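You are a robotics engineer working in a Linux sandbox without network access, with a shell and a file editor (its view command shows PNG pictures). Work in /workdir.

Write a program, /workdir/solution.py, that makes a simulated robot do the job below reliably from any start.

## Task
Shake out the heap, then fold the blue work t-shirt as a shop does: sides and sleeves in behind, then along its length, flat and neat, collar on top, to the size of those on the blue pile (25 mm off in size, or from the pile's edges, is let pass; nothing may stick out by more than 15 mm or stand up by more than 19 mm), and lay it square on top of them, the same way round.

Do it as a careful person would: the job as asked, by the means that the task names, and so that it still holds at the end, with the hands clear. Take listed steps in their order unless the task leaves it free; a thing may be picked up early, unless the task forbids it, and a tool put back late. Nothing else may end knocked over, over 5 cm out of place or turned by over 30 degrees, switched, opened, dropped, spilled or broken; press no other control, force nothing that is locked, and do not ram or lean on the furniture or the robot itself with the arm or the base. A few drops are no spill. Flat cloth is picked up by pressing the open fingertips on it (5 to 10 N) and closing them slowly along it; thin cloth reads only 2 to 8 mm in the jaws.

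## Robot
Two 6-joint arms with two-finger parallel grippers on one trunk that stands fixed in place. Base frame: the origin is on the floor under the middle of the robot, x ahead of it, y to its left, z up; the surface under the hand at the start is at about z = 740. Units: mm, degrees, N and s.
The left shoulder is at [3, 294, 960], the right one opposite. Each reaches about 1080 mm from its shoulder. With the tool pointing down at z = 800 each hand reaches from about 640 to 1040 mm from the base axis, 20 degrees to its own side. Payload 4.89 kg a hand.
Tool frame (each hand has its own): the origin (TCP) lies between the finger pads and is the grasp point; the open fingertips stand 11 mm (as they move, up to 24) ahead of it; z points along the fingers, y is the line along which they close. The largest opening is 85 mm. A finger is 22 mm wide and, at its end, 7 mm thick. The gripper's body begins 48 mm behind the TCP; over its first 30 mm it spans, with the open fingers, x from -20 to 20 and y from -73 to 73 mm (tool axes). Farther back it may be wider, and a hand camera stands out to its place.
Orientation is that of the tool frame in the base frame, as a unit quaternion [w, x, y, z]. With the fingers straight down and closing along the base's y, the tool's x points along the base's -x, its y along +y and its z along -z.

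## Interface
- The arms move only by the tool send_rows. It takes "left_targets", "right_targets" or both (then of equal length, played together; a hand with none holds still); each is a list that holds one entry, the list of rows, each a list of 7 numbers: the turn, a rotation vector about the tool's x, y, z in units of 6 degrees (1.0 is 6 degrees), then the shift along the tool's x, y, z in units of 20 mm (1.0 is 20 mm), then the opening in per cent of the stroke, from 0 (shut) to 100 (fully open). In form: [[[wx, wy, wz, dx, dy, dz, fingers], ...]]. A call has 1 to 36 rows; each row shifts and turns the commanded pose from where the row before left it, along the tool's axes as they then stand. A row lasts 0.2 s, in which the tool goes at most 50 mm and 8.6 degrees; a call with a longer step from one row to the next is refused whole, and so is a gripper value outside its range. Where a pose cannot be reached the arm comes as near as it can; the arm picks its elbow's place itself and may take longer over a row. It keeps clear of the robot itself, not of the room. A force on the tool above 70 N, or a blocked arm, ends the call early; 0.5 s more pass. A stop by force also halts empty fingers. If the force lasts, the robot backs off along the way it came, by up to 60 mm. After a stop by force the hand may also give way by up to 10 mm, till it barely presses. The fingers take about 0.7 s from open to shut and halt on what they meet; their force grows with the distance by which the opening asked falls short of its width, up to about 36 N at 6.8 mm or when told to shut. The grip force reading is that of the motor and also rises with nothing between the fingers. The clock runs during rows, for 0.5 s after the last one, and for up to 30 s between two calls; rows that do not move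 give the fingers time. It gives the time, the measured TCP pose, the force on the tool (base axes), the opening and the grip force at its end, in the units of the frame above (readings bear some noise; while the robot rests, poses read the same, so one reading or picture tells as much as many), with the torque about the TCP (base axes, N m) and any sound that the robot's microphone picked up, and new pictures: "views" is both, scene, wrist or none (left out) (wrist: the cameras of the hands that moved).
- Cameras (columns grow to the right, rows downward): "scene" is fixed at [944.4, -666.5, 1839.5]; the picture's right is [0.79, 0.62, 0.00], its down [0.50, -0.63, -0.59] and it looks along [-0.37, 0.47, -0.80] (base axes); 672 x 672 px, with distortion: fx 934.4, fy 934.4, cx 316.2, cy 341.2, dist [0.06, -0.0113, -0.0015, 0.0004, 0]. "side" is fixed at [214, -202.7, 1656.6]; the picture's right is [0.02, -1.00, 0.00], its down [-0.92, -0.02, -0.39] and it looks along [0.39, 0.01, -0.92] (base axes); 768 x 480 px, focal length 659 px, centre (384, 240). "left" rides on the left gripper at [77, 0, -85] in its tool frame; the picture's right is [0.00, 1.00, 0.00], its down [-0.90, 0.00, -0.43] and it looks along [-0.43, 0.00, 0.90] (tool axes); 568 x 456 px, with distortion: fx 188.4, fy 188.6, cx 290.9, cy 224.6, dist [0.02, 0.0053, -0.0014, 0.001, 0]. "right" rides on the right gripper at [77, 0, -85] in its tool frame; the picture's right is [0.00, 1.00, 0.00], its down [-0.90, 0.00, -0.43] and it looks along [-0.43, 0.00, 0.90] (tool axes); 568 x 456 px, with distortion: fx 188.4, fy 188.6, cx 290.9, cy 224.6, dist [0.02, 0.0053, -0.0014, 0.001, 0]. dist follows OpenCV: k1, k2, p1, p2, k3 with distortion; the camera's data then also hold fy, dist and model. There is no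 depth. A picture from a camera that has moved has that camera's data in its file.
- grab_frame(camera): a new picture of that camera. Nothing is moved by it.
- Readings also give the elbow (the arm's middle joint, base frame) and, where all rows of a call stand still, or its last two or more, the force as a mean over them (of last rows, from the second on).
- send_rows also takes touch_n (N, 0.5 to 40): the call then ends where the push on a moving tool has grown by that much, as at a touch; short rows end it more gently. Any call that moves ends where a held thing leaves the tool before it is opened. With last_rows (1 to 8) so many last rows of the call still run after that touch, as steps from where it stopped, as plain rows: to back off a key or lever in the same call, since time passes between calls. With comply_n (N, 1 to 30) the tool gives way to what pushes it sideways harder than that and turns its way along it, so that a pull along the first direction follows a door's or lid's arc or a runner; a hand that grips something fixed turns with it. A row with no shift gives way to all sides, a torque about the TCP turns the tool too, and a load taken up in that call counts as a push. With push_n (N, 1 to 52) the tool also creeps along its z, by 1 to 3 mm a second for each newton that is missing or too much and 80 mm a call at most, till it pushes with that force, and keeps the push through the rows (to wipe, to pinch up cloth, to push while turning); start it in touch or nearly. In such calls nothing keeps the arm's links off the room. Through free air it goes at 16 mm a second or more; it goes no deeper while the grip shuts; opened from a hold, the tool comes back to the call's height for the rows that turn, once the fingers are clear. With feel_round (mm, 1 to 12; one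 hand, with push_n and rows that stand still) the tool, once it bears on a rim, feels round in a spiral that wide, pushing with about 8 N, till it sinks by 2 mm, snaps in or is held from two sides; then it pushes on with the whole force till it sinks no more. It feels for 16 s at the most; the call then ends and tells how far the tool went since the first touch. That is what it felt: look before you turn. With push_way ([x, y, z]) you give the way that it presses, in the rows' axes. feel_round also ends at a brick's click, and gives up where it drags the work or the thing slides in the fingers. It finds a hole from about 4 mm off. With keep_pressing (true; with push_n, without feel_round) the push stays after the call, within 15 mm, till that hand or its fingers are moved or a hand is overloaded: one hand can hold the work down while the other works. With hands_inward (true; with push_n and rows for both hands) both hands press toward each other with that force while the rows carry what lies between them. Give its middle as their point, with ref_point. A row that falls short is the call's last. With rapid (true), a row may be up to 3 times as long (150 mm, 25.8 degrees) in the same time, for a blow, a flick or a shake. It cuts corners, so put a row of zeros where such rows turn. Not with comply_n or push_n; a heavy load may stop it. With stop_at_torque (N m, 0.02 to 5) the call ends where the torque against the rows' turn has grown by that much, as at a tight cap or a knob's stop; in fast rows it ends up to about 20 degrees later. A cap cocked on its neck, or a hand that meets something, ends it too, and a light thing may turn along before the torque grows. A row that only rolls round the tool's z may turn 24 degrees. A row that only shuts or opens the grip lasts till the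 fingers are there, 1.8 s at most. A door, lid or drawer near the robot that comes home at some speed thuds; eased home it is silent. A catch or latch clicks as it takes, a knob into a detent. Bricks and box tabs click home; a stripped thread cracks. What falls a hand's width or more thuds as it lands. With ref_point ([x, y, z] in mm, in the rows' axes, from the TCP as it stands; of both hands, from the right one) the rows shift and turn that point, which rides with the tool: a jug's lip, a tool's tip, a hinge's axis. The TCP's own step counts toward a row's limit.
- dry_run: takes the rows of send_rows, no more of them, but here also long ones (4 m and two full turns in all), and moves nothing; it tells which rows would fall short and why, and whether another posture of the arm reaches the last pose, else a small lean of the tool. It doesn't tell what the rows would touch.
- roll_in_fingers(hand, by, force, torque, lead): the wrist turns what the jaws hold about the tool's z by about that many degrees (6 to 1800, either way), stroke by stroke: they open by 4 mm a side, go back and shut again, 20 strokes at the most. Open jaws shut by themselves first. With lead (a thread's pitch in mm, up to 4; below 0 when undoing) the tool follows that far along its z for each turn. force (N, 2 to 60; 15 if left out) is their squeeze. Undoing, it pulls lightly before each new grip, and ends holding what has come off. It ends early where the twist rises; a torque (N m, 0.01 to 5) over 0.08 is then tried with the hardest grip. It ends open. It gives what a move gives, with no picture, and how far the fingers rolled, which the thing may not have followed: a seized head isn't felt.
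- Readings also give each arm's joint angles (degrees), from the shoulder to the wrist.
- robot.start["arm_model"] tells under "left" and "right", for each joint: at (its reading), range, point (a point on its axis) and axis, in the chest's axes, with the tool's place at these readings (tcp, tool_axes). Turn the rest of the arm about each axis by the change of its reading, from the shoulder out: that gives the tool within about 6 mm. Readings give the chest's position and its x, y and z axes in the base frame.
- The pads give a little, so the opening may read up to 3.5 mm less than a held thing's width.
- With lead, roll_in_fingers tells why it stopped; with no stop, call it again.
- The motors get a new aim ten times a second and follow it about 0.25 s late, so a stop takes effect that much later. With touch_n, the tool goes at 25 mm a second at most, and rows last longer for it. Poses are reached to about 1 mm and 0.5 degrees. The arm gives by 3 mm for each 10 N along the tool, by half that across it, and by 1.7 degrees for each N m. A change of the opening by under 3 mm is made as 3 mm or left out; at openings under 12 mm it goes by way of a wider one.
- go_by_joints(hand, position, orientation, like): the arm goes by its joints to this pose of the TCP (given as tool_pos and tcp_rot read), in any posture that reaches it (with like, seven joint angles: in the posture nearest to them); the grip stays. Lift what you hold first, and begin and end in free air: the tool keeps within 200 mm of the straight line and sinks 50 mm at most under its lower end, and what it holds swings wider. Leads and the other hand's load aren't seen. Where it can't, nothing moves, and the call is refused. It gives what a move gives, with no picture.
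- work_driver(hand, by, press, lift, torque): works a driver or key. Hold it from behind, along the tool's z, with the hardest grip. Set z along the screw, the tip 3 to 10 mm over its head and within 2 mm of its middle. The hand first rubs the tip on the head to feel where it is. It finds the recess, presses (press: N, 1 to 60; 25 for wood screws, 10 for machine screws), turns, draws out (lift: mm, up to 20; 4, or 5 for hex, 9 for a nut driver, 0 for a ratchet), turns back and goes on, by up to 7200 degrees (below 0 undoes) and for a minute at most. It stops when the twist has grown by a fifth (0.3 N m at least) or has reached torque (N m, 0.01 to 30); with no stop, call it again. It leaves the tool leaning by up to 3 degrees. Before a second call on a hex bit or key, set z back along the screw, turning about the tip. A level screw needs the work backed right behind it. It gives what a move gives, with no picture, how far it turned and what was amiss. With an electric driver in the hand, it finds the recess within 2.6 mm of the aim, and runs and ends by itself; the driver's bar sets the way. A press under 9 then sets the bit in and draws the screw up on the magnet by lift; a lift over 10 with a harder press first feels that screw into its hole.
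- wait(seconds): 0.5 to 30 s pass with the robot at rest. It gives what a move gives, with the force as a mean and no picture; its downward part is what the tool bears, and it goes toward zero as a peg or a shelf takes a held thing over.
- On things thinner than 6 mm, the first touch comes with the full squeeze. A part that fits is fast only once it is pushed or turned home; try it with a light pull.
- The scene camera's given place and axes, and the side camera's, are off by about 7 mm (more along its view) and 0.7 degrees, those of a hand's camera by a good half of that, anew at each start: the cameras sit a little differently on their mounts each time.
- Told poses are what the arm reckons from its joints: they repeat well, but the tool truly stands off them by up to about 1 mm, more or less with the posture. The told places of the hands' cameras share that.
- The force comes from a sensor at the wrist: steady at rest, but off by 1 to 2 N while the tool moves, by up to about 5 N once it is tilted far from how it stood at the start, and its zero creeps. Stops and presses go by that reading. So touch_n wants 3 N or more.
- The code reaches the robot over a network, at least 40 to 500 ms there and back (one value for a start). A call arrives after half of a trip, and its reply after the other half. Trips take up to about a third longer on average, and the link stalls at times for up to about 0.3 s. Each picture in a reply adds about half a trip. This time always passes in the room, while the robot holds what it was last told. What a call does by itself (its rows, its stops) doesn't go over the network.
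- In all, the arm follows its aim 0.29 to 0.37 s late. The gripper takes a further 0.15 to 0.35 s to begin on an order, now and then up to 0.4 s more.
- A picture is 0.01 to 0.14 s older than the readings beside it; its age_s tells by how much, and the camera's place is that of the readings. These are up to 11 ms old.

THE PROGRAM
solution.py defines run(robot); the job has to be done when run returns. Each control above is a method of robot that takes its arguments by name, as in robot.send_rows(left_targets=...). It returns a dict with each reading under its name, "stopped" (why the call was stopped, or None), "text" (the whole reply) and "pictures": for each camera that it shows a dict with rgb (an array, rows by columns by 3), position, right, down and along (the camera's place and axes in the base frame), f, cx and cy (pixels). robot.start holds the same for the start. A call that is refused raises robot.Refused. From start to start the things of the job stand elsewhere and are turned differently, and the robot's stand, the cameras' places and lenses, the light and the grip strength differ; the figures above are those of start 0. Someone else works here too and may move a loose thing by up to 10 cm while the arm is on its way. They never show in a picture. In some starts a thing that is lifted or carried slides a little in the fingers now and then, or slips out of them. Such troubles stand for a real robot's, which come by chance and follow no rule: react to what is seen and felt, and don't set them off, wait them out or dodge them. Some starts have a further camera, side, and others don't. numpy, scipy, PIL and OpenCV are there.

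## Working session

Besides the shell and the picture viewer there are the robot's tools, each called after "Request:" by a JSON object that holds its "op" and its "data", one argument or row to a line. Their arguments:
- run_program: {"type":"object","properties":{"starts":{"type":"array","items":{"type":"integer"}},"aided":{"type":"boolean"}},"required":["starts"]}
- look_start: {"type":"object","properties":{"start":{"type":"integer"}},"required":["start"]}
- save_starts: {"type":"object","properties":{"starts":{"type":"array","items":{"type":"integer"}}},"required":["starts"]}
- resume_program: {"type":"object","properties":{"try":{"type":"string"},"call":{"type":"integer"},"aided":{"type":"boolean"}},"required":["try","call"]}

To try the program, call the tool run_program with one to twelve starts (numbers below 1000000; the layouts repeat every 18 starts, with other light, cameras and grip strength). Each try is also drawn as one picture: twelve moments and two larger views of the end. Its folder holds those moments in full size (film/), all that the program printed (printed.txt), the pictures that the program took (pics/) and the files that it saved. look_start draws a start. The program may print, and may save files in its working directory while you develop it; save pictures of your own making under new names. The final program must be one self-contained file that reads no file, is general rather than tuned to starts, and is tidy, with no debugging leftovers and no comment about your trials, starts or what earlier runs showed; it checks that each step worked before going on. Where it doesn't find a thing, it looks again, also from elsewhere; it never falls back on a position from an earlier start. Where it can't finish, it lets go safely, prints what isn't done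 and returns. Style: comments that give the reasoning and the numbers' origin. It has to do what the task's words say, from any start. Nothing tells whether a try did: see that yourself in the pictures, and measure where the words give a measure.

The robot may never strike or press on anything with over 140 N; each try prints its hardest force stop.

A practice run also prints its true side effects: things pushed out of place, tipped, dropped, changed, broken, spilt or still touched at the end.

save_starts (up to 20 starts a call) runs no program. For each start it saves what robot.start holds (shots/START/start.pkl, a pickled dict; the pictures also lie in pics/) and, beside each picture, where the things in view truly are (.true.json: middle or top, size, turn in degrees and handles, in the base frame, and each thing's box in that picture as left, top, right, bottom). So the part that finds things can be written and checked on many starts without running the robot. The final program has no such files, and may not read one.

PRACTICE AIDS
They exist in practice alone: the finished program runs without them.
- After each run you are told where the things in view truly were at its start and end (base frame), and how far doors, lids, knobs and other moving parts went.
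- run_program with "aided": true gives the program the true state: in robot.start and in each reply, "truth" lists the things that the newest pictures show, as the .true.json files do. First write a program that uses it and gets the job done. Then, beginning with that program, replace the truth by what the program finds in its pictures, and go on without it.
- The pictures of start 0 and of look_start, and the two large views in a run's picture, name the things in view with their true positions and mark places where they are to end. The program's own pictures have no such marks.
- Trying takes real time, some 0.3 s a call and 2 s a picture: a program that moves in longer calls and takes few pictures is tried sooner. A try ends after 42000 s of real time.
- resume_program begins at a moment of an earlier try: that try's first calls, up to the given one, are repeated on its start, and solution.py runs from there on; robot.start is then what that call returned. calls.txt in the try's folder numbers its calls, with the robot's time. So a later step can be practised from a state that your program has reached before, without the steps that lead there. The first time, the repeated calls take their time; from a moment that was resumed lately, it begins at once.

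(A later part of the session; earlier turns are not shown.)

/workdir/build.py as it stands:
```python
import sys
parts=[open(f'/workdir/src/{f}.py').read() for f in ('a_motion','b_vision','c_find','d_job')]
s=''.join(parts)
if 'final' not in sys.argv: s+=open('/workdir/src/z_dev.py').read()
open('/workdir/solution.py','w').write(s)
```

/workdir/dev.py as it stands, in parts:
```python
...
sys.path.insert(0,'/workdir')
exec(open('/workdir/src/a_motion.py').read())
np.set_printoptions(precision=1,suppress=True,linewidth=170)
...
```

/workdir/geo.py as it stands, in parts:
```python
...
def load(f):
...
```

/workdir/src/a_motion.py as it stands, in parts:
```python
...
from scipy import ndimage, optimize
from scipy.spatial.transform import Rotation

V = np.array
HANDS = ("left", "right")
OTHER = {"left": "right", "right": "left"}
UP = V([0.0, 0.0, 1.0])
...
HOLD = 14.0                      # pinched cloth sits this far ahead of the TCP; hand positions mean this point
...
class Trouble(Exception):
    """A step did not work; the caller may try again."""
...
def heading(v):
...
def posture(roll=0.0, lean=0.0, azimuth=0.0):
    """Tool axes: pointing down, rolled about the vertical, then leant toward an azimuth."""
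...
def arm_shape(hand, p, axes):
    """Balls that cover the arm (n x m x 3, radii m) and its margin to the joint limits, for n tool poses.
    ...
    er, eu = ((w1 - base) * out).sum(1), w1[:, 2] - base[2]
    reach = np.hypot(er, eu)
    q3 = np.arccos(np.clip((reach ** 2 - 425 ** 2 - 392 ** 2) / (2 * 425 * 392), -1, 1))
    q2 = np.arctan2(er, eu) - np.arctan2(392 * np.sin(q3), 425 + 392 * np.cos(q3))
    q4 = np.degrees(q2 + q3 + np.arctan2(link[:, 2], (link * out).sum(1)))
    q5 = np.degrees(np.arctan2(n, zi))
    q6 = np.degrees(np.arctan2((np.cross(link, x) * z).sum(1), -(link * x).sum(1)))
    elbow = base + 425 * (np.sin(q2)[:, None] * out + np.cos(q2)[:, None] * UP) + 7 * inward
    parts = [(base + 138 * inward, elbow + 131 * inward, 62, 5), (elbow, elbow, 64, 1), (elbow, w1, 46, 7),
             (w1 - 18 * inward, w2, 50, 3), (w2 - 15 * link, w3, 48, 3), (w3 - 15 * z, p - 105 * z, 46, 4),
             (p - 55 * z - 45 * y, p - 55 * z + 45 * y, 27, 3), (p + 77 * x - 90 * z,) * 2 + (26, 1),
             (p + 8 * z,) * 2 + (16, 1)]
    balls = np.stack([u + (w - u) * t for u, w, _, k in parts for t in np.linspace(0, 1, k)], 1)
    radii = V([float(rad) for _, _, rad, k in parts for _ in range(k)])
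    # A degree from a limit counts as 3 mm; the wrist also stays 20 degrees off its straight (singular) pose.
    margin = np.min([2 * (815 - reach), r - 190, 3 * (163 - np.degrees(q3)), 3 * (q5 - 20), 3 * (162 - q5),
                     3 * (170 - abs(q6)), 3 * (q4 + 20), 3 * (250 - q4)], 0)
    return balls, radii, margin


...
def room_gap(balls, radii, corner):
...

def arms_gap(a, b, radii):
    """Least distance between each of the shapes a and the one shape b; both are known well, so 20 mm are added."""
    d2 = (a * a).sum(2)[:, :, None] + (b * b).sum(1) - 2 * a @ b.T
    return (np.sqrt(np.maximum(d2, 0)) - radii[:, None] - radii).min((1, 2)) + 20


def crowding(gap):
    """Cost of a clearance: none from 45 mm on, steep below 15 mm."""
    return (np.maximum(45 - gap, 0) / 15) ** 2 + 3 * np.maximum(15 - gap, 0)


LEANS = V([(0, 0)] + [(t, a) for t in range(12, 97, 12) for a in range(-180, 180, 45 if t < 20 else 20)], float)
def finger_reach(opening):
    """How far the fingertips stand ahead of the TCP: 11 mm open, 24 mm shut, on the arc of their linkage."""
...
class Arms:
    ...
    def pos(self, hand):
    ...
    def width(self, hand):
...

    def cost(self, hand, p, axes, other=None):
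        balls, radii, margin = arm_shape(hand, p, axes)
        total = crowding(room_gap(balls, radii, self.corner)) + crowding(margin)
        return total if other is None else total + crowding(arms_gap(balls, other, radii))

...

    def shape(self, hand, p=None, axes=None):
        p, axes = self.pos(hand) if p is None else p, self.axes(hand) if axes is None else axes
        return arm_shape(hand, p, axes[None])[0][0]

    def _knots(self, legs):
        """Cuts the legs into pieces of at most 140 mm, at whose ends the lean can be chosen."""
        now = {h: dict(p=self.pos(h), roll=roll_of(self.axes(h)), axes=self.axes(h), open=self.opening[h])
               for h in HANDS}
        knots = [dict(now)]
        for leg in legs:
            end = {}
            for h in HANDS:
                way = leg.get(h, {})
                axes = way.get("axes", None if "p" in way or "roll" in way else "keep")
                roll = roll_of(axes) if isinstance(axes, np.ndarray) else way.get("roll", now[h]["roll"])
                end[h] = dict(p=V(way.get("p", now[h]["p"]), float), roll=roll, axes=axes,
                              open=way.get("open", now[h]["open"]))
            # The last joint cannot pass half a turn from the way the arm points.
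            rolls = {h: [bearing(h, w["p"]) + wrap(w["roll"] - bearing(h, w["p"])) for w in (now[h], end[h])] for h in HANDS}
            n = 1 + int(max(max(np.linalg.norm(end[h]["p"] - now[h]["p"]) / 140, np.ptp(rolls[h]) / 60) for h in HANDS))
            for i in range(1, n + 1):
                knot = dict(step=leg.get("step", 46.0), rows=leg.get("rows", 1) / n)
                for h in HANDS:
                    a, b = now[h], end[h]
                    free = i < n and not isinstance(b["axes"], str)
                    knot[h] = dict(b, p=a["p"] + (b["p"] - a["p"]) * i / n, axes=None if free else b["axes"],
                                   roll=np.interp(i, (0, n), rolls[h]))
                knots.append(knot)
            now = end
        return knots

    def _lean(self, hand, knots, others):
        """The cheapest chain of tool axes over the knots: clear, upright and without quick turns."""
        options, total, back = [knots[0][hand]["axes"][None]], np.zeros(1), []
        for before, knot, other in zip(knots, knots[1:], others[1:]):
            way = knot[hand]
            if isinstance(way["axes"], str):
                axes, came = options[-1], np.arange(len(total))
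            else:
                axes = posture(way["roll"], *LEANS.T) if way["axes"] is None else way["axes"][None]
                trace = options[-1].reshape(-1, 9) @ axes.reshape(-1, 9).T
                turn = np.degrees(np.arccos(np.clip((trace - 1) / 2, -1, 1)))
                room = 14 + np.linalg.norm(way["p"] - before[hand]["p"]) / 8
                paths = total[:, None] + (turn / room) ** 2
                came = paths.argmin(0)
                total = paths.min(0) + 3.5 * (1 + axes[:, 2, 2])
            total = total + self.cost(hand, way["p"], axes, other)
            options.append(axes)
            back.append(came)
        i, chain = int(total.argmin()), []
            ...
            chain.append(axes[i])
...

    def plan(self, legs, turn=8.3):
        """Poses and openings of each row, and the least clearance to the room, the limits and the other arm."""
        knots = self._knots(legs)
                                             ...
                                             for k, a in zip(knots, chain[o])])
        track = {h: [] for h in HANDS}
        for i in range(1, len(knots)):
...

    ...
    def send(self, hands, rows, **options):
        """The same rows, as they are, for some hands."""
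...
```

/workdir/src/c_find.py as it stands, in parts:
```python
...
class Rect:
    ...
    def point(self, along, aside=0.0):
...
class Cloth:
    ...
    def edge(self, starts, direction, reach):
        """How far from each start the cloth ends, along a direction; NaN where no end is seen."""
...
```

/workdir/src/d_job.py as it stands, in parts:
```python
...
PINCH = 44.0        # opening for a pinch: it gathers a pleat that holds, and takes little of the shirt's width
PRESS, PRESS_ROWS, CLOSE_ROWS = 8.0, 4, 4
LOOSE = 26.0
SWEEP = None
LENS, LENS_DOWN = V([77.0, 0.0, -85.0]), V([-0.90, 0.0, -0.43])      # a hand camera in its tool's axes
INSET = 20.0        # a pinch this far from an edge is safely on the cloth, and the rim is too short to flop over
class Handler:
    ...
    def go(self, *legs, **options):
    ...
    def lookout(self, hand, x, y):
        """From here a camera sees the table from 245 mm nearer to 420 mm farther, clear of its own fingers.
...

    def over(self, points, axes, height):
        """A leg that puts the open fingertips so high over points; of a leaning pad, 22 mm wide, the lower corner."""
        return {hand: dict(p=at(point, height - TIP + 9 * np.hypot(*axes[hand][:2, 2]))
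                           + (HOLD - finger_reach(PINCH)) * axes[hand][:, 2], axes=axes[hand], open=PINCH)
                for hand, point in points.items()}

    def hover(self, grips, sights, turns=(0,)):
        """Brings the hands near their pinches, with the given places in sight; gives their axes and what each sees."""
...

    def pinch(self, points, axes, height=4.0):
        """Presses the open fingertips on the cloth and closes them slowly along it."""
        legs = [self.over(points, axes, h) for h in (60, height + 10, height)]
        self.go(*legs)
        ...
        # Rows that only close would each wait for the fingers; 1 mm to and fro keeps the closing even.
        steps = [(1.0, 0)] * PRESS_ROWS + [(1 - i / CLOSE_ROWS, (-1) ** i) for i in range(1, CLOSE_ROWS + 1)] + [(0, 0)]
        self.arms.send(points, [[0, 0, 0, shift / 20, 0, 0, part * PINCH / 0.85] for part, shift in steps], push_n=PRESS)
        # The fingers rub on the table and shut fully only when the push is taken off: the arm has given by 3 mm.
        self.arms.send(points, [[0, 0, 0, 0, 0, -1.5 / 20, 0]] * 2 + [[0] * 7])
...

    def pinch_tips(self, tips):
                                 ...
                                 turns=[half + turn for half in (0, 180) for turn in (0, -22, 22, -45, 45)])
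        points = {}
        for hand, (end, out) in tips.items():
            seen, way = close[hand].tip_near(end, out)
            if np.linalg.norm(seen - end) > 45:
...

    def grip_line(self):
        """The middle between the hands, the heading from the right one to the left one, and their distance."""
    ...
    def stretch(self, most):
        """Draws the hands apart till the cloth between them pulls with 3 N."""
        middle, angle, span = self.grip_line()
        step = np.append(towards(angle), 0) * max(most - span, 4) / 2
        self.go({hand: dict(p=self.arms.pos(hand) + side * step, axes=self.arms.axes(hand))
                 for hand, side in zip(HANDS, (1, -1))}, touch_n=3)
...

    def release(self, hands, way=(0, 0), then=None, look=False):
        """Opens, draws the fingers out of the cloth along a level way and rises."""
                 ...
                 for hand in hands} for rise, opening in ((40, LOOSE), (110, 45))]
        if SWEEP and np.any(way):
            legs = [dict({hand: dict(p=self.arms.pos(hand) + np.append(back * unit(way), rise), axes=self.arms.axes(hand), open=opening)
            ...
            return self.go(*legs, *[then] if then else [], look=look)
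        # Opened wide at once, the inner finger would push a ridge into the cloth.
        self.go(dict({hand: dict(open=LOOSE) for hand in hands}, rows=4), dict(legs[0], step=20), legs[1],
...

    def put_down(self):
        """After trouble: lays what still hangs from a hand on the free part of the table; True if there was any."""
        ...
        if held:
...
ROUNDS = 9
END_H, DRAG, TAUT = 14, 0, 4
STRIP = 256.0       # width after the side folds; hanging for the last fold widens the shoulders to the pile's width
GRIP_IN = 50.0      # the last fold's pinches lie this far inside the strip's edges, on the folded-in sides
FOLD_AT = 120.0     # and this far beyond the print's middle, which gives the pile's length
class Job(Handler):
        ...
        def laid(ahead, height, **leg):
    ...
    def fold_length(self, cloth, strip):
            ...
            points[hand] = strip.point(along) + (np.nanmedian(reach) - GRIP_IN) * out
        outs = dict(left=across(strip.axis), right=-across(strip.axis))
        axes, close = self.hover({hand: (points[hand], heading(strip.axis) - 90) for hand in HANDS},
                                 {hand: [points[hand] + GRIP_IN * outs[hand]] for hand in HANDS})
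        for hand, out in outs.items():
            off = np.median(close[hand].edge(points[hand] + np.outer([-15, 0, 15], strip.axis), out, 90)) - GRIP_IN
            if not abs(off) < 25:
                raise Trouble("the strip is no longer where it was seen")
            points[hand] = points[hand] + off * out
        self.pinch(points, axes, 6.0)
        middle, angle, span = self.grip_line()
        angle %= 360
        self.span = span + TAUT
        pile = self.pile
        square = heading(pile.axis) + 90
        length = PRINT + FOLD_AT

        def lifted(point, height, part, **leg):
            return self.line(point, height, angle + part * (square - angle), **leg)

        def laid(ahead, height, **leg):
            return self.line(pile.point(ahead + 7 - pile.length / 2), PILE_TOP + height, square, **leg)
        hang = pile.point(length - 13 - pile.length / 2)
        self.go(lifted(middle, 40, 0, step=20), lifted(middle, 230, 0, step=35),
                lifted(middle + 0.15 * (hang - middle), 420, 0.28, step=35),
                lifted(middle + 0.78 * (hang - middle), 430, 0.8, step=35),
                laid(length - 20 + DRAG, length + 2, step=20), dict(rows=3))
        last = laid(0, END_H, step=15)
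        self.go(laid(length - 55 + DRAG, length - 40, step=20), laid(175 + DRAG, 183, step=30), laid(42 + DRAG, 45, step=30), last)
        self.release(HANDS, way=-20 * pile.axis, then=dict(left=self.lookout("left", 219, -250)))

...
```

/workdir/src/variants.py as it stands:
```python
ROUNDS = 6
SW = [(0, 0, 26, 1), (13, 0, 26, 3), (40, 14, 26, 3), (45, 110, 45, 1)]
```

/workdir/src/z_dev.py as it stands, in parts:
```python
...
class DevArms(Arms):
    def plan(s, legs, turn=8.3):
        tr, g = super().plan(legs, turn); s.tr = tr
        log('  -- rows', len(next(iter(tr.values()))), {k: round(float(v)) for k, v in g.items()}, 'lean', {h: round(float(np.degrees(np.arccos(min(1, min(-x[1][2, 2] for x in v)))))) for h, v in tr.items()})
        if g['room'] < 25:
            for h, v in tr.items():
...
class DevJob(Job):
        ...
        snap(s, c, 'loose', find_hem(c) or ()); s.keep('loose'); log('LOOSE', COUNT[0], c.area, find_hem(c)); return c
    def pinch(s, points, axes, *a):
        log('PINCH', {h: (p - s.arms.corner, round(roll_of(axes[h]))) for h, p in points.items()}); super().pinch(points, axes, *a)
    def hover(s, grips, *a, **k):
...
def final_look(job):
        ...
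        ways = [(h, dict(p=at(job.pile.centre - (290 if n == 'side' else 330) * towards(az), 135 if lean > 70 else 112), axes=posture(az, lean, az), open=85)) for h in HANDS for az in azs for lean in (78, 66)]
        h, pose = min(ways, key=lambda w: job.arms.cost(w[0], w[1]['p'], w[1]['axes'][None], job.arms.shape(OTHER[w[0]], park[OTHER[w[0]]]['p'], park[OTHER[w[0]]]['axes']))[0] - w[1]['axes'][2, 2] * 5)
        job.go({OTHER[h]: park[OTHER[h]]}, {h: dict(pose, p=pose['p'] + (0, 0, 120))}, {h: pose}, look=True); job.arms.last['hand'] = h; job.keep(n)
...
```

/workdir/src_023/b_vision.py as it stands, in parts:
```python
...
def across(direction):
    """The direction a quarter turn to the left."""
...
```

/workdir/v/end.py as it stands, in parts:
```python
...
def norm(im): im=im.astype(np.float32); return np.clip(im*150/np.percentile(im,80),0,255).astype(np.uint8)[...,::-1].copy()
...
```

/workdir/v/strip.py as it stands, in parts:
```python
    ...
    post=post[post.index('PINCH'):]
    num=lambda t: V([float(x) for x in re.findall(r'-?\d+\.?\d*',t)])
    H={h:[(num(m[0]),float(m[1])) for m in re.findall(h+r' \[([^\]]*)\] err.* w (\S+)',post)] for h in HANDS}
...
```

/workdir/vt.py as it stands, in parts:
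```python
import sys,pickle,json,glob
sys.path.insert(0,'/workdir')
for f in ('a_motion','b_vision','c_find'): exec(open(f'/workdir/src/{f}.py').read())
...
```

```bash
cd /workdir && cat > v/t9.py <<'E'
import sys; sys.path.insert(0,'/workdir')
from vt import *
import re,collections
D=pickle.load(open('/workdir/runs/026_start12/dry.pkl','rb'))
print(collections.Counter(re.sub(r'-?\d+\.?\d*','#',t)[:170] for _,t,_ in D).most_common(8), np.mean([d[2] for d in D]))
names=sum([[n]*k for n,k in zip('upper elbow fore w12 w23 tool grip cam tip'.split(),(5,1,7,3,3,4,3,1,1))],[])
rows=[]
for T,t,_ in D:
    S={h:arm_shape(h,T[h][0],T[h][1][None]) for h in HANDS}; r=S['left'][1]
    G=np.linalg.norm(S['left'][0][0][:,None]-S['right'][0][0],axis=2)-r[:,None]-r+20
    i,j=np.unravel_index(G.argmin(),G.shape); rows.append((names[i]+str(i),names[j]+str(j),round(G.min()),'other arm' in t,'body' in t))
by=collections.defaultdict(list)
for a,b,g,hit,body in rows: by[a,b].append((g,hit))
for k,v in sorted(by.items(),key=lambda kv:-len(kv[1]))[:22]:
    print(k,'hit',sorted(g for g,h in v if h)[-4:],'free',sorted(g for g,h in v if not h)[:4],len(v))
print('body',sum(r[4] for r in rows))
E
python v/t9.py
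```

```text
[('every row is in reach', 284), ('left hand would fall short: row # (row #: the arm would meet the other arm; short by # mm and # degrees; no clear posture reaches the last pose from here; it does with th', 32), ('left hand would fall short: row # (row #: the arm would meet the other arm; short by # mm and # degrees; another posture of the arm reaches the last pose)\nright hand woul', 13), ("right hand would fall short: row # (row #: the arm would meet the robot's body; short by # mm and # degrees; no clear posture reaches the last pose from here; it does wit", 7), ('left hand would fall short: row # (row #: the arm would meet the other arm; short by # mm and # degrees; another posture of the arm reaches the last pose)', 6), ('right hand would fall short: row # (row #: the arm would meet the other arm; short by # mm and # degrees; another posture of the arm reaches the last pose)', 3), ('right hand would fall short: row # (row #: the arm would meet the other arm; short by # mm and # degrees; no clear posture reaches the last pose from here; it does with t', 2), ('left hand would fall short: row # (row #: the arm would meet the other arm; short by # mm and # degrees; no clear posture reaches the last pose from here)', 2)] 0.33062073843819756
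('tool22', 'cam26') hit [2] free [-3, -2, -1, 2] 135
('grip23', 'upper0') hit [26, 26, 27, 35] free [31, 33, 33, 36] 39
('grip23', 'cam26') hit [] free [-1, 8, 11, 13] 30
('grip25', 'cam26') hit [] free [15, 16, 28, 29] 22
('grip24', 'cam26') hit [-3] free [-1, 9, 10, 19] 22
('w2318', 'w2316') hit [-3, 9] free [-3, 11, 19, 20] 14
('w2316', 'upper1') hit [-3, 15, 16] free [18, 21, 27, 30] 12
('w1215', 'upper1') hit [11, 15, 18, 24] free [28, 37, 40, 44] 10
('w2316', 'upper2') hit [-4] free [3, 22, 32, 32] 9
('w2317', 'upper1') hit [13, 18, 19] free [4, 30, 31, 62] 7
('w2318', 'w1215') hit [-4, 0] free [1, 28] 4
('tool21', 'upper0') hit [1, 11] free [47, 48] 4
('w1215', 'upper2') hit [-5, -3] free [22, 37] 4
('tool21', 'cam26') hit [] free [5, 17, 35, 61] 4
('tool19', 'w2316') hit [-2, 2] free [9, 27] 4
('tool22', 'upper0') hit [3, 5, 16] free [] 3
('tool19', 'upper1') hit [16] free [21, 51] 3
('w2318', 'w2317') hit [1] free [20] 2
('tool20', 'w2316') hit [] free [12, 34] 2
('tool20', 'tool19') hit [-4, 9] free [] 2
('w1215', 'upper0') hit [23, 34] free [] 2
('tip27', 'cam26') hit [] free [21, 39] 2
body 10
```

```bash
cd /workdir && cat >> v/t9.py <<'E'
L=[]
for T,t,_ in D:
    b,r,m=arm_shape('right',T['right'][0],T['right'][1][None]); b=b[0]
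    d=np.hypot(b[6:,0]-60,b[6:,1]+420); d=np.hypot(d,np.maximum(b[6:,2]-960,0))-r[6:]
    e=np.hypot(np.maximum(b[6:,0]-60,0),np.maximum(b[6:,2]-800,0))-r[6:]
    L.append(('body' in t,round(d.min()),names[6+d.argmin()],round(m[0]),round(e.min()),b[6+e.argmin()].round(),names[6+e.argmin()]))
for l in sorted(L,key=lambda l:l[1])[:16]: print(l)
print([l for l in L if l[0] and l[1]>sorted(x[1] for x in L)[15]])
E
python v/t9.py | tail -17
```

```text
(True, 78, 'w12', 1, 188, array([ 171., -457., 1011.]), 'w12')
(True, 81, 'w12', 2, 225, array([ 129., -293., 1064.]), 'w23')
(True, 83, 'w12', 3, 172, array([ 234., -481.,  897.]), 'grip')
(True, 86, 'w12', 4, 189, array([ 134., -512., 1027.]), 'w12')
(True, 86, 'w12', 4, 204, array([ 272., -304.,  893.]), 'grip')
(True, 87, 'w12', 5, 110, array([ 185., -444.,  855.]), 'grip')
(False, 89, 'w12', 6, 144, array([ 205., -497.,  891.]), 'grip')
(True, 89, 'w12', 6, 213, array([ 170., -451., 1039.]), 'w12')
(True, 91, 'w12', 7, 195, array([ 196., -304., 1002.]), 'w23')
(False, 92, 'w12', 7, 142, array([ 214., -572.,  869.]), 'grip')
(False, 93, 'w12', 8, 170, array([ 233., -498.,  895.]), 'grip')
(False, 93, 'w12', 7, 186, array([ 234., -510.,  922.]), 'grip')
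(True, 93, 'w12', 8, 169, array([  85., -548., 1017.]), 'w12')
(True, 94, 'w12', 8, 185, array([ 259., -428.,  874.]), 'grip')
(False, 97, 'w12', 10, 203, array([ 176., -484., 1025.]), 'w12')
(False, 101, 'w12', 11, 159, array([ 222., -485.,  890.]), 'grip')
[]
```

```bash
cd /workdir && cp -r src src_024 && python - <<'E'
import re
p='src/a_motion.py'; s=open(p).read()
s=s.replace('''    parts = [(base + 138 * inward, elbow + 131 * inward, 62, 5), (elbow, elbow, 64, 1), (elbow, w1, 46, 7),
''','''    parts = [(base + 138 * inward,) * 2 + (87, 1), (base + 138 * inward, elbow + 131 * inward, 72, 5),
             (elbow, elbow, 64, 1), (elbow, w1, 46, 7),
''').replace("r - 190,","r - 198,")
a=s.index('def arms_gap'); b=s.index('def crowding')
s=s[:a]+'''def arms_gap(a, b, radii):
    """Least distance between each of the shapes a and the one shape b; both are known well, so 20 mm are added."""
    gaps = distance.cdist(b, a.reshape(-1, 3)) - radii[:, None]
    return (gaps.min(0).reshape(len(a), -1) - radii).min(1) + 20


'''+s[b:]
s=s.replace("from scipy.spatial.transform","from scipy.spatial import distance\nfrom scipy.spatial.transform")
a=s.index('    def cost(self'); b=s.index('    def _knots')
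s=s[:a]+'''    def cost(self, hand, p, axes):
        balls, radii, margin = arm_shape(hand, p, axes)
        return crowding(room_gap(balls, radii, self.corner)) + crowding(margin)

    def effort(self, hand, p):
        """How hard a point is to reach with a lean that still allows a pinch."""
        leans = LEANS[LEANS[:, 0] <= 36]
        return float((self.cost(hand, p, posture(0, *leans.T)) + (leans[:, 0] / 15) ** 2).min())

    def pair_costs(self, ways):
        """For poses {hand: (places, axes, costs)}, the cost of each left one with each right one."""
        ways = {**{hand: (self.pos(hand), self.axes(hand)[None], 0) for hand in HANDS}, **ways}
        own = [cost + self.cost(hand, p, axes) for hand, (p, axes, cost) in ways.items()]
        (left, radii, _), (right, _, _) = [arm_shape(hand, *way[:2]) for hand, way in ways.items()]
        return own[0][:, None] + own[1] + crowding(V([arms_gap(right, balls, radii) for balls in left]))

    def easiest(self, ways):
        """The numbers of the poses that best clear the room and each other."""
        costs = self.pair_costs(ways)
        return {hand: i for hand, i in zip(HANDS, np.unravel_index(costs.argmin(), costs.shape)) if hand in ways}

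'''+s[b:]
a=s.index('    def _lean'); b=s.index('        track = {h: [] for h in HANDS}')
s=s[:a]+'''    @staticmethod
    def _choices(before, way, last):
        """The tool axes that a hand may have at a knot, and the cost of turning from each of the last ones to each."""
        if isinstance(way["axes"], str):
            return last, np.where(np.eye(len(last)), 0, np.inf)
        axes = posture(way["roll"], *LEANS.T) if way["axes"] is None else way["axes"][None]
        trace = last.reshape(-1, 9) @ axes.reshape(-1, 9).T
        turn = np.degrees(np.arccos(np.clip((trace - 1) / 2, -1, 1)))
        room = 14 + np.linalg.norm(way["p"] - before["p"]) / 8
        return axes, (turn / room) ** 2 + 3.5 * (1 + axes[:, 2, 2])

    def _lean(self, knots):
        """The cheapest chain of tool axes for both hands over the knots: clear, upright and without quick turns."""
        options, total, back = [[knots[0][h]["axes"][None] for h in HANDS]], np.zeros((1, 1)), []
        for before, knot in zip(knots, knots[1:]):
            axes, turns = zip(*[self._choices(before[h], knot[h], last) for h, last in zip(HANDS, options[-1])])
            by_right = total[:, :, None] + turns[1]
            by_left = by_right.min(1)[:, None] + turns[0][:, :, None]
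            total = by_left.min(0) + self.pair_costs({h: (knot[h]["p"], a, 0) for h, a in zip(HANDS, axes)})
            options.append(axes)
            back.append((by_left.argmin(0), by_right.argmin(1)))
        picks = [np.unravel_index(total.argmin(), total.shape)]
        for from_left, from_right in back[::-1]:
            left = from_left[picks[0]]
            picks.insert(0, (left, from_right[left, picks[0][1]]))
        return {h: [axes[i][pick[i]] for axes, pick in zip(options, picks)] for i, h in enumerate(HANDS)}

    def plan(self, legs, turn=8.3):
        """Poses and openings of each row, and the least clearance to the room, the limits and the other arm."""
        knots = self._knots(legs)
        moving = [h for h in HANDS if any(h in leg for leg in legs)]
        chain = self._lean(knots)
'''+s[b:]
open(p,'w').write(s)

p='src/z_dev.py'; s=open(p).read()
s=s.replace("job.arms.cost(w[0], w[1]['p'], w[1]['axes'][None], job.arms.shape(OTHER[w[0]], park[OTHER[w[0]]]['p'], park[OTHER[w[0]]]['axes']))[0]","job.arms.pair_costs({w[0]: (w[1]['p'], w[1]['axes'][None], 0), OTHER[w[0]]: (park[OTHER[w[0]]]['p'], park[OTHER[w[0]]]['axes'][None], 0)})[0, 0]")
s=s.replace("def pinch(s, points, axes, *a):","def pinch(s, points, axes, *a, **k):").replace("super().pinch(points, axes, *a)","super().pinch(points, axes, *a, **k)")
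s=s.replace("tr, g = super().plan(legs, turn); s.tr = tr","t0 = time.process_time(); tr, g = super().plan(legs, turn); s.tr = tr; g['cpu'] = 0; del g['cpu']; cpu = round(time.process_time() - t0, 1)").replace("for h, v in tr.items()})\n        if g['room']","for h, v in tr.items()}, 'cpu', cpu)\n        if g['room']").replace(" g['cpu'] = 0; del g['cpu'];","")
open(p,'w').write(s)

p='src/d_job.py'; s=open(p).read()
s=s.replace('''PRESS, PRESS_ROWS, CLOSE_ROWS = 8.0, 4, 4
LOOSE = 26.0
SWEEP = None
''','''DEEP_PINCH = 64.0   # lower plies slide less than the top one; from this opening all four rise into the jaws
PRESS = 8.0         # N, within the 5 to 10 that flat cloth calls for
LOOSE = 26.0
''')
s=s.replace("def over(self, points, axes, height):","def over(self, points, axes, height, opening=PINCH):").replace("(HOLD - finger_reach(PINCH)) * axes[hand][:, 2], axes=axes[hand], open=PINCH)","(HOLD - finger_reach(opening)) * axes[hand][:, 2], axes=axes[hand], open=opening)")
s=s.replace("def pinch(self, points, axes, height=4.0):","def pinch(self, points, axes, height=4.0, opening=PINCH):").replace("legs = [self.over(points, axes, h) for h","legs = [self.over(points, axes, h, opening) for h")
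s=s.replace('''        steps = [(1.0, 0)] * PRESS_ROWS + [(1 - i / CLOSE_ROWS, (-1) ** i) for i in range(1, CLOSE_ROWS + 1)] + [(0, 0)]
        self.arms.send(points, [[0, 0, 0, shift / 20, 0, 0, part * PINCH / 0.85] for part, shift in steps], push_n=PRESS)
''','''        count = 2 * round(opening / 22)
        steps = [(1.0, 0)] * 4 + [(1 - i / count, (-1) ** i) for i in range(1, count + 1)] + [(0, 0)]
        self.arms.send(points, [[0, 0, 0, shift / 20, 0, 0, part * opening / 0.85] for part, shift in steps], push_n=PRESS)
''')
a=s.index("        if SWEEP and np.any(way):"); b=s.index("        # Opened wide at once")
s=s[:a]+s[b:]
s=s.replace("END_H, DRAG, TAUT = 14, 0, 4","END_H, DRAG, TAUT, END_X, DROP = 14, 15, 4, 14, 10")
s=s.replace("GRIP_IN = 50.0      # the last fold's pinches lie this far inside the strip's edges, on the folded-in sides","GRIP_AT = 66.0      # the last fold's pinches lie this far from the strip's middle, on the folded-in sides")
a=s.index("        points = {}\n        for hand, side in zip(HANDS, (1, -1)):\n            out = side * across(strip.axis)"); b=s.index("        middle, angle, span = self.grip_line()\n        angle %= 360\n        self.span = span + TAUT")
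s=s[:a]+'''        outs = dict(left=across(strip.axis), right=-across(strip.axis))
        places = strip.point(along + np.linspace(-30, 30, 7))
        reach = V([np.median(cloth.edge(places, out, 200)) for out in outs.values()])
        if np.isnan(reach).any():
            reach = np.full(2, strip.width / 2)
        edges = {hand: strip.point(along) + far * outs[hand] for hand, far in zip(HANDS, reach)}
        inset = reach.mean() - GRIP_AT
        axes, close = self.hover({hand: (edges[hand] - inset * out, heading(strip.axis) - 90) for hand, out in outs.items()},
                                 {hand: [edges[hand]] for hand in HANDS})
        for hand, out in outs.items():
            off = np.median(close[hand].edge(edges[hand] - 50 * out + np.outer([-15, 0, 15], strip.axis), out, 90)) - 50
            if not abs(off) < 25:
                raise Trouble("the strip is no longer where it was seen")
            edges[hand] = edges[hand] + off * out
        points = {hand: (edges["left"] + edges["right"]) / 2 + GRIP_AT * out for hand, out in outs.items()}
        self.pinch(points, axes, 6.0, DEEP_PINCH)
        # The chest and the back alone read 3.5 mm; with the folded-in side they read 5 to 8.
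        for _ in range(2):
            thin = [hand for hand in HANDS if self.arms.width(hand) < 4.8]
            if thin:
                self.holding -= set(thin)
                points.update({hand: points[hand] + 10 * outs[hand] for hand in thin})
                self.go(dict({hand: dict(open=DEEP_PINCH) for hand in thin}, rows=3))
                self.pinch({hand: points[hand] for hand in thin}, axes, 6.0, DEEP_PINCH + 8)
'''+s[b:]
s=s.replace('''                laid(length - 20 + DRAG, length + 2, step=20), dict(rows=3))
        last = laid(0, END_H, step=15)
        self.go(laid(length - 55 + DRAG, length - 40, step=20), laid(175 + DRAG, 183, step=30), laid(42 + DRAG, 45, step=30), last)
        self.release(HANDS, way=-20 * pile.axis, then=dict(left=self.lookout("left", 219, -250)))''','''                laid(length - 20 + DRAG, length + 2 - DROP, step=20), dict(rows=3))
        self.go(laid(length - 55 + DRAG, length - 40 - DROP, step=20), laid(175 + DRAG, 183 - DROP, step=30),
                laid(49 + DRAG, 45, step=30), laid(END_X - 7, END_H, step=15))
        self.release(HANDS, way=-20 * pile.axis, then=dict(left=self.lookout("left", 219, -250)))''')
open(p,'w').write(s)
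E
grep -n "self.shape\|arms.shape" src/*.py; python build.py && time python fake.py 30 4 11 12 16 2 0 7 2>&1 | cut -c1-150
```

```text
4 clock 184.6 flat [  30. -350.] -10
    lay_flat   -- rows 23 {'room': 24, 'limits': 46, 'arms': 334} lean {'left': 12, 'right': 0} cpu 0.6
    lay_flat      NEAR left rack row 12 ball 14 24 [ 310.   -46.7 1305.2]
    lay_flat   -- rows 8 {'room': 64, 'limits': 22, 'arms': 344} lean {'left': 12, 'right': 0} cpu 0.0
11 clock 187.0 flat [  60. -350.] -10
    lay_flat   -- rows 22 {'room': 23, 'limits': 86, 'arms': 293} lean {'left': 24, 'right': 0} cpu 0.6
    lay_flat      NEAR left rack row 11 ball 14 23 [ 336.1  -61.1 1294.1]
    fold_length   -- rows 24 {'room': 102, 'limits': 46, 'arms': -6} lean {'left': 24, 'right': 24} cpu 0.0
12 clock 187.0 flat [  60. -320.] -10
    lay_flat   -- rows 4 {'room': 20, 'limits': 148, 'arms': 232} lean {'left': 24, 'right': 0} cpu 0.0
    lay_flat      NEAR left rack row 2 ball 10 20 [ 341.3  -55.4 1096.9]
    lay_flat   -- rows 24 {'room': 22, 'limits': 89, 'arms': 251} lean {'left': 24, 'right': 12} cpu 0.5
    lay_flat      NEAR left rack row 9 ball 14 22 [ 321.6  -53.2 1315.6]
    lay_flat   -- rows 22 {'room': 24, 'limits': 64, 'arms': 275} lean {'left': 36, 'right': 12} cpu 0.5
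    lay_flat      NEAR left rack row 11 ball 14 24 [ 320.4  -54.  1267.5]
    fold_length   -- rows 38 {'room': 77, 'limits': 18, 'arms': 51} lean {'left': 72, 'right': 12} cpu 0.7
    fold_length   -- rows 22 {'room': 78, 'limits': 28, 'arms': 46} lean {'left': 68, 'right': 0} cpu 0.4
    fold_length   -- rows 25 {'room': 91, 'limits': 45, 'arms': 0} lean {'left': 36, 'right': 0} cpu 0.0
    fold_length   -- rows 34 {'room': 88, 'limits': 29, 'arms': 174} lean {'left': 71, 'right': 66} cpu 0.0
16 clock 186.8 flat [  60. -360.] -5
    fold_sides   -- rows 15 {'room': 86, 'limits': 25, 'arms': 52} lean {'left': 7, 'right': 7} cpu 0.3
    fold_length   -- rows 27 {'room': 91, 'limits': 55, 'arms': 8} lean {'left': 24, 'right': 12} cpu 0.0
    fold_length   -- rows 36 {'room': 85, 'limits': 26, 'arms': 200} lean {'left': 72, 'right': 78} cpu 0.0
2 clock 182.8 flat [  90. -360.] -5
    fold_length   -- rows 13 {'room': 72, 'limits': 28, 'arms': 288} lean {'left': 78, 'right': 10} cpu 0.0
0 clock 181.2 flat [  30. -350.] -10
    lay_flat   -- rows 4 {'room': 26, 'limits': 130, 'arms': 247} lean {'left': 18, 'right': 0} cpu 0.0
    fold_sides   -- rows 32 {'room': 28, 'limits': 43, 'arms': 410} lean {'left': 24, 'right': 12} cpu 0.6
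7 clock 182.0 flat [  30. -350.] -10
    lay_flat   -- rows 4 {'room': 28, 'limits': 134, 'arms': 249} lean {'left': 18, 'right': 0} cpu 0.0
    fold_length   -- rows 41 {'room': 72, 'limits': -166, 'arms': 55} lean {'left': 84, 'right': 24} cpu 0.8
    fold_length   -- rows 22 {'room': 45, 'limits': -143, 'arms': 68} lean {'left': 72, 'right': 20} cpu 0.4
real	1m15.686s
user	1m14.743s
sys	0m1.069s
```

```bash
cd /workdir && python - <<'E'
p='src/a_motion.py'; s=open(p).read()
a=s.index('    def shape(self') if '    def shape(self' in s else None
print(a)
p='src/d_job.py'; s=open(p).read()
a=s.index("    def release(self"); b=s.index("    def put_down")
s=s[:a]+'''    def release(self, hands, *legs, way=(0, 0), then=None, look=False):
        """After some last legs: opens, draws the fingers out of the cloth along a level way and rises."""
        self.holding -= set(hands)
        back = {hand: (legs[-1][hand]["p"] if legs else self.arms.pos(hand)) + np.append(way, 0) for hand in hands}
        # Opened wide at once, the inner finger would push a ridge into the cloth.
        self.go(*legs, dict({hand: dict(open=LOOSE) for hand in hands}, rows=5),
                dict({hand: dict(p=back[hand] + 40 * UP, axes="keep") for hand in hands}, step=20),
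                {hand: dict(p=back[hand] + 110 * UP, open=45) for hand in hands}, *[then] if then else [], look=look)

'''+s[b:]
s=s.replace('''        self.go(laid(length - 55 + DRAG, length - 40 - DROP, step=20), laid(175 + DRAG, 183 - DROP, step=30),
                laid(49 + DRAG, 45, step=30), laid(END_X - 7, END_H, step=15))
        self.release(HANDS, way=-20 * pile.axis, then=dict(left=self.lookout("left", 219, -250)))''','''        self.release(HANDS, laid(length - 55 + DRAG, length - 40 - DROP, step=20), laid(175 + DRAG, 183 - DROP, step=30),
                     laid(49 + DRAG, 45, step=30), laid(END_X - 7, END_H, step=15), dict(rows=1),
                     way=-20 * pile.axis, then=dict(left=self.lookout("left", 219, -250)))''')
s=s.replace('''        back = {hand: (legs[-1][hand]["p"] if legs else self.arms.pos(hand)) + np.append(way, 0) for hand in hands}''','''        back = {hand: (legs[-1][hand]["p"] if legs else self.arms.pos(hand)) + np.append(way, 0) for hand in hands}''').replace("laid(END_X - 7, END_H, step=15), dict(rows=1),","laid(END_X - 7, END_H, step=15),")
s=s.replace('''        self.go(*legs, dict({hand: dict(open=LOOSE) for hand in hands}, rows=5),''','''        self.go(*legs, *[dict(rows=2)] if legs else [], dict({hand: dict(open=LOOSE) for hand in hands}, rows=4),''')
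open(p,'w').write(s)
E
python build.py && time python fake.py 36 4 11 12 16 2 14 2>&1 | grep -v "lay_flat\|fold_sides\|spread\|shake" | cut -c1-150
```

```text
None
4 clock 185.0 flat [  30. -350.] -10
    fold_length   -- rows 48 {'room': 70, 'limits': 44, 'arms': 35} lean {'left': 36, 'right': 12} cpu 1.0
    fold_length   -- rows 31 {'room': 85, 'limits': 34, 'arms': 95} lean {'left': 60, 'right': 78} cpu 0.0
    fold_length   -- rows 3 {'room': 125, 'limits': 34, 'arms': 95} lean {'right': 78} cpu 0.0
11 clock 187.6 flat [  60. -350.] -10
    fold_length   -- rows 38 {'room': 62, 'limits': 35, 'arms': 55} lean {'left': 48, 'right': 12} cpu 0.7
    fold_length   -- rows 48 {'room': 63, 'limits': 39, 'arms': 32} lean {'left': 48, 'right': 36} cpu 1.0
    fold_length   -- rows 36 {'room': 69, 'limits': 33, 'arms': 193} lean {'left': 71, 'right': 78} cpu 0.0
    fold_length   -- rows 3 {'room': 125, 'limits': 33, 'arms': 292} lean {'right': 78} cpu 0.0
12 clock 187.2 flat [  60. -320.] -10
    fold_length   -- rows 38 {'room': 77, 'limits': 18, 'arms': 51} lean {'left': 72, 'right': 12} cpu 0.7
    fold_length   -- rows 48 {'room': 78, 'limits': 28, 'arms': 40} lean {'left': 68, 'right': 36} cpu 1.0
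    fold_length   -- rows 34 {'room': 88, 'limits': 29, 'arms': 174} lean {'left': 71, 'right': 66} cpu 0.0
16 clock 187.2 flat [  60. -360.] -5
    fold_length   -- rows 36 {'room': 85, 'limits': 26, 'arms': 200} lean {'left': 72, 'right': 78} cpu 0.0
    fold_length   -- rows 3 {'room': 125, 'limits': 30, 'arms': 200} lean {'right': 78} cpu 0.0
2 clock 183.2 flat [  90. -360.] -5
    fold_length   -- rows 13 {'room': 72, 'limits': 28, 'arms': 288} lean {'left': 78, 'right': 10} cpu 0.0
    fold_length   -- rows 3 {'room': 125, 'limits': 32, 'arms': 418} lean {'left': 78} cpu 0.0
14 clock 181.8 flat [  60. -360.] -5
    fold_length   -- rows 11 {'room': 85, 'limits': 35, 'arms': 85} lean {'left': 10, 'right': 78} cpu 0.0
    fold_length   -- rows 3 {'room': 125, 'limits': 35, 'arms': 144} lean {'right': 78} cpu 0.0
real	1m9.969s
user	1m9.226s
sys	0m0.858s
```

```bash
cd /workdir && q(){ echo "$2" > queue/$1_a.py; }; q 36 "STRIP=256.;GRIP_AT=66"; q 39 "STRIP=268.;GRIP_AT=66"; q 47 "STRIP=268.;GRIP_AT=66"; q 48 "STRIP=256.;GRIP_AT=66"; q 28 "STRIP=256.;GRIP_AT=58"; q 31 "STRIP=268.;GRIP_AT=74"; echo "ROUNDS = 5" > src/variants.py
```

```text
(no output)
```

Request:
{"op": "run_program", "data": {
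  "starts": [36,39,47,48,28,31],
  "aided": true
}}

```text
start 36: the program ran to its end; ended at 228 s after 59 calls; force stops 0; side effects: none; picture: runs/027_start36/film.png
truly, at the start (base frame, mm): blue work t-shirt middle [522.0, -169.0, 780.0], its own corners (two of the hem, then the upper outer ends) [[414.0, -121.0, 742.0], [540.0, -155.0, 741.0], [390.0, -234.0, 741.0], [477.0, -79.0, 741.0]], the middle of its top edge [639.0, -238.0, 745.0], 13% lying open; folded blue work t-shirt middle [537.0, -449.0, 769.0], turned -95.0 degrees; folded blue work t-shirt middle [541.0, -464.0, 749.0], turned -98.0 degrees
truly, at the end (base frame, mm): blue work t-shirt middle [506.0, -461.0, 793.0], its own corners (two of the hem, then the upper outer ends) [[616.0, -439.0, 783.0], [592.0, -522.0, 783.0], [599.0, -479.0, 780.0], [594.0, -506.0, 806.0]], the middle of its top edge [698.0, -488.0, 781.0], 29% lying open; folded blue work t-shirt middle [537.0, -449.0, 769.0], turned -95.0 degrees; folded blue work t-shirt middle [541.0, -464.0, 749.0], turned -98.0 degrees
['spread', 'shake_an', 'shake_an', 'lay_flat', 'fold_sid', 'fold_len']

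start 39: the program ran to its end; ended at 227 s after 59 calls; force stops 0; side effects: none; picture: runs/027_start39/film.png
truly, at the start (base frame, mm): blue work t-shirt middle [557.0, 41.0, 780.0], its own corners (two of the hem, then the upper outer ends) [[440.0, 61.0, 742.0], [570.0, 59.0, 742.0], [445.0, -54.0, 741.0], [490.0, 117.0, 741.0]], the middle of its top edge [687.0, 3.0, 745.0], 13% lying open; folded blue work t-shirt middle [555.0, -354.0, 769.0], turned -89.0 degrees; folded blue work t-shirt middle [561.0, -361.0, 749.0], turned -92.0 degrees
truly, at the end (base frame, mm): blue work t-shirt middle [534.0, -361.0, 793.0], its own corners (two of the hem, then the upper outer ends) [[639.0, -319.0, 790.0], [652.0, -407.0, 791.0], [629.0, -351.0, 782.0], [622.0, -400.0, 801.0]], the middle of its top edge [731.0, -365.0, 781.0], 28% lying open; folded blue work t-shirt middle [555.0, -354.0, 769.0], turned -89.0 degrees; folded blue work t-shirt middle [561.0, -361.0, 749.0], turned -92.0 degrees
['spread', 'shake_an', 'shake_an', 'lay_flat', 'fold_sid', 'fold_len']

start 47: the program ran to its end; ended at 206 s after 50 calls; force stops 0; side effects: none; picture: runs/027_start47/film.png
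truly, at the start (base frame, mm): blue work t-shirt middle [454.0, -151.0, 780.0], its own corners (two of the hem, then the upper outer ends) [[335.0, -158.0, 742.0], [463.0, -131.0, 742.0], [366.0, -269.0, 741.0], [372.0, -92.0, 741.0]], the middle of its top edge [589.0, -159.0, 745.0], 13% lying open; folded blue work t-shirt middle [439.0, -493.0, 769.0], turned -89.0 degrees; folded blue work t-shirt middle [445.0, -501.0, 749.0], turned -92.0 degrees
truly, at the end (base frame, mm): blue work t-shirt middle [400.0, -502.0, 795.0], its own corners (two of the hem, then the upper outer ends) [[492.0, -441.0, 781.0], [511.0, -565.0, 784.0], [489.0, -543.0, 790.0], [495.0, -506.0, 796.0]], the middle of its top edge [581.0, -504.0, 781.0], 28% lying open; folded blue work t-shirt middle [439.0, -493.0, 769.0], turned -89.0 degrees; folded blue work t-shirt middle [445.0, -501.0, 749.0], turned -92.0 degrees
['spread', 'shake_an', 'lay_flat', 'fold_sid', 'fold_len']

start 48: the program ran to its end; ended at 334 s after 93 calls; force stops 0; side effects: none; picture: runs/027_start48/film.png
truly, at the start (base frame, mm): blue work t-shirt middle [471.0, -233.0, 780.0], its own corners (two of the hem, then the upper outer ends) [[359.0, -273.0, 742.0], [474.0, -211.0, 742.0], [420.0, -371.0, 741.0], [376.0, -199.0, 741.0]], the middle of its top edge [603.0, -203.0, 745.0], 13% lying open; folded blue work t-shirt middle [446.0, -572.0, 769.0], turned -87.0 degrees; folded blue work t-shirt middle [451.0, -578.0, 749.0], turned -90.0 degrees
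truly, at the end (base frame, mm): blue work t-shirt middle [469.0, -84.0, 747.0], its own corners (two of the hem, then the upper outer ends) [[334.0, 234.0, 742.0], [540.0, 159.0, 741.0], [734.0, -195.0, 741.0], [354.0, -298.0, 749.0]], the middle of its top edge [511.0, -379.0, 742.0], 71% lying open; folded blue work t-shirt middle [446.0, -572.0, 769.0], turned -87.0 degrees; folded blue work t-shirt middle [451.0, -578.0, 749.0], turned -90.0 degrees
Trying again: stopped in row 26 (left hand): the arm was blocked (upper arm on something outside); the commanded pose is now the measured one.
Trying again: the cloth is no longer where it was seen.
['spread', 'shake_an', 'shake_an', 'lay_flat', 'fold_sid', 'put_down', 'spread', 'shake_an', 'put_down', 'spread', 'shake_an', 'shake_an']

start 28: the program ran to its end; ended at 237 s after 59 calls; force stops 0; side effects: none; picture: runs/027_start28/film.png
truly, at the start (base frame, mm): blue work t-shirt middle [624.0, 47.0, 780.0], its own corners (two of the hem, then the upper outer ends) [[508.0, 72.0, 742.0], [638.0, 64.0, 742.0], [508.0, -44.0, 741.0], [561.0, 126.0, 741.0]], the middle of its top edge [753.0, 4.0, 745.0], 13% lying open; folded blue work t-shirt middle [578.0, -330.0, 769.0], turned -80.0 degrees; folded blue work t-shirt middle [583.0, -329.0, 749.0], turned -82.0 degrees
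truly, at the end (base frame, mm): blue work t-shirt middle [553.0, -341.0, 794.0], its own corners (two of the hem, then the upper outer ends) [[654.0, -282.0, 785.0], [656.0, -349.0, 793.0], [646.0, -295.0, 787.0], [642.0, -406.0, 808.0]], the middle of its top edge [737.0, -289.0, 781.0], 27% lying open; folded blue work t-shirt middle [578.0, -330.0, 769.0], turned -80.0 degrees; folded blue work t-shirt middle [583.0, -329.0, 749.0], turned -82.0 degrees
['spread', 'shake_an', 'shake_an', 'lay_flat', 'fold_sid', 'fold_len']

start 31: the program ran to its end; ended at 223 s after 59 calls; force stops 0; side effects: none; picture: runs/027_start31/film.png
truly, at the start (base frame, mm): blue work t-shirt middle [669.0, 26.0, 780.0], its own corners (two of the hem, then the upper outer ends) [[552.0, 49.0, 742.0], [683.0, 44.0, 742.0], [555.0, -67.0, 741.0], [604.0, 104.0, 741.0]], the middle of its top edge [798.0, -15.0, 745.0], 13% lying open; folded blue work t-shirt middle [577.0, -324.0, 769.0], turned -83.0 degrees; folded blue work t-shirt middle [581.0, -325.0, 749.0], turned -86.0 degrees
truly, at the end (base frame, mm): blue work t-shirt middle [549.0, -335.0, 795.0], its own corners (two of the hem, then the upper outer ends) [[663.0, -276.0, 786.0], [659.0, -370.0, 790.0], [624.0, -340.0, 798.0], [621.0, -364.0, 812.0]], the middle of its top edge [723.0, -315.0, 781.0], 27% lying open; folded blue work t-shirt middle [577.0, -324.0, 769.0], turned -83.0 degrees; folded blue work t-shirt middle [581.0, -325.0, 749.0], turned -86.0 degrees
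['spread', 'shake_an', 'shake_an', 'lay_flat', 'fold_sid', 'fold_len']
```

```bash
cd /workdir && python v/strip.py 027 2>&1 | cut -c1-200; python v/end.py 027 36 39 47 28 31 | cut -c1-220; awk '/===== fold_sides/{f=1} f' runs/027_start48/log.txt | grep -v truth | head -34 | tail -22 | cut -c1-190
```

```text
027_start28  W248 print-11 neck+7 hem +48 -40 pinch +56 -60 w 7.5 6.8 | hang w 6.5 6.5 neck [11. 25.] hem [ 27. -25.] sl [ 15. -72.]
027_start31  W260 print-8 neck+1 hem +48 -54 pinch +75 -74 w 6.9 6.9 | hang w 6.4 6.9 neck [-8.  2.] hem [ 38. -47.] sl [ -7. -30.]
027_start36  W259 print-13 neck-7 hem +60 -46 pinch +62 -70 w 15.0 8.0 | hang w 6.6 6.6 neck [56. 17.] hem [ 12. -49.] sl [-16. -34.]
027_start39  W257 print-24 neck-8 hem +56 -62 pinch +62 -70 w 6.8 7.6 | hang w 6.4 7.2 neck [ 9. -3.] hem [ 29. -44.] sl [  8. -46.]
027_start47  W272 print-14 neck-6 hem +56 -57 pinch +62 -72 w 7.9 7.3 | hang w 7.7 6.4 neck [-12.  13.] hem [ 67. -54.] sl [-34.   1.]
027_start28 top 46.0 mid [-27, -6, 15] neck [164, 13, 2] corners [[155, -131, 6], [161, 94, 17], [-178, 117, 25], [-196, -120, 22]] own [[83, 34, 6], [74, -32, 14], [73, 23, 8], [50, -86, 29]]
027_start31 top 45.0 mid [-29, -8, 16] neck [146, -9, 2] corners [[141, -141, 7], [154, 105, 14], [-184, 118, 18], [-187, -137, 23]] own [[91, 37, 7], [76, -56, 11], [45, -22, 19], [39, -45, 33]]
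027_start36 top 38.0 mid [-30, -14, 14] neck [164, -24, 2] corners [[159, 105, 11], [-184, 119, 25], [-203, -126, 11], [144, -149, -9]] own [[78, 18, 4], [61, -67, 4], [64, -23, 1], [62, -51, 27]]
027_start39 top 41.0 mid [-21, -7, 14] neck [176, -14, 2] corners [[165, -132, 22], [156, 113, 14], [-178, 119, 29], [-189, -116, 19]] own [[85, 34, 11], [96, -55, 12], [74, 2, 3], [66, -47, 22]]
027_start47 top 46.0 mid [-39, -8, 16] neck [142, -13, 2] corners [[147, 105, 10], [-183, 139, 22], [-210, -130, 16], [127, -152, 5]] own [[54, 51, 2], [71, -73, 5], [49, -51, 11], [56, -14, 17]]
     real 32 clock 139.0  
      left [  73.8 -428.7    2.3] err [ 0.2 -0.8  1.3] F [1.7, -0.8, 8.2] w 3.5 43.7
      right [ 674.5 -546.5    1.8] err [1.5 0.3 0.8] F [1.7, 0.5, 7.5] w 4.1 24.7
  -- send {}
     real 19 clock 140.2  
      left [  73.4 -428.4    2.6] err [-0.2 -0.5  1.6] F [0.4, -0.1, 2.9] w 3.5 44.0
      right [ 674.1 -546.5    2.1] err [1.1 0.2 1.1] F [1.0, 0.0, 3.4] w 3.5 44.1
  -- rows 41 {'room': 70, 'limits': 45, 'arms': 50} lean {'left': 0, 'right': 0} cpu 0.8
     real 109 clock 147.4 stopped in row 26 (left hand): the arm was blocked (upper arm on something outside); the commanded pose is now the measured one ['the left upper arm leant on someth
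      left [  62.8 -110.5  437.8] err [-11.2 -43.7 -88.2] F [0.4, -0.7, -0.8] w 3.5 43.4
      right [ 367.9 -639.7  429.2] err [293.9  51.3 -96.8] F [-0.3, 0.1, -1.8] w 3.5 45.1
===== put_down 07:29:20
  -- rows 24 {'room': 32, 'limits': 51, 'arms': 187} lean {'left': 12, 'right': 0} cpu 0.6
     real 98 clock 153.5  
      left [ 130.  -219.3   59.7] err [ 0.   0.7 -0.3] F [0.1, -0.1, -0.3] w 3.2 42.6
      right [ 131.1 -540.6   59.3] err [ 1.1 -0.6 -0.7] F [0.2, 0.0, 0.2] w 3.5 44.7
  -- rows 8 {'room': 131, 'limits': 51, 'arms': 197} lean {'left': 0, 'right': 0} cpu 0.1
     real 27 clock 156.2  
      left [ 130.2 -218.9  169.7] err [0.2 0.4 0. ] F [0.2, -0.2, 0.0] w 45.1 0.1
      right [ 130.2 -540.3  169. ] err [-1.   0.3 -0.3] F [0.1, 0.7, -0.8] w 45.6 0.0
  -- rows 12 {'room': 141, 'limits': 89, 'arms': 219} lean {'left': 10, 'right': 10} cpu 0.2
     real 4 clock 159.4  
```

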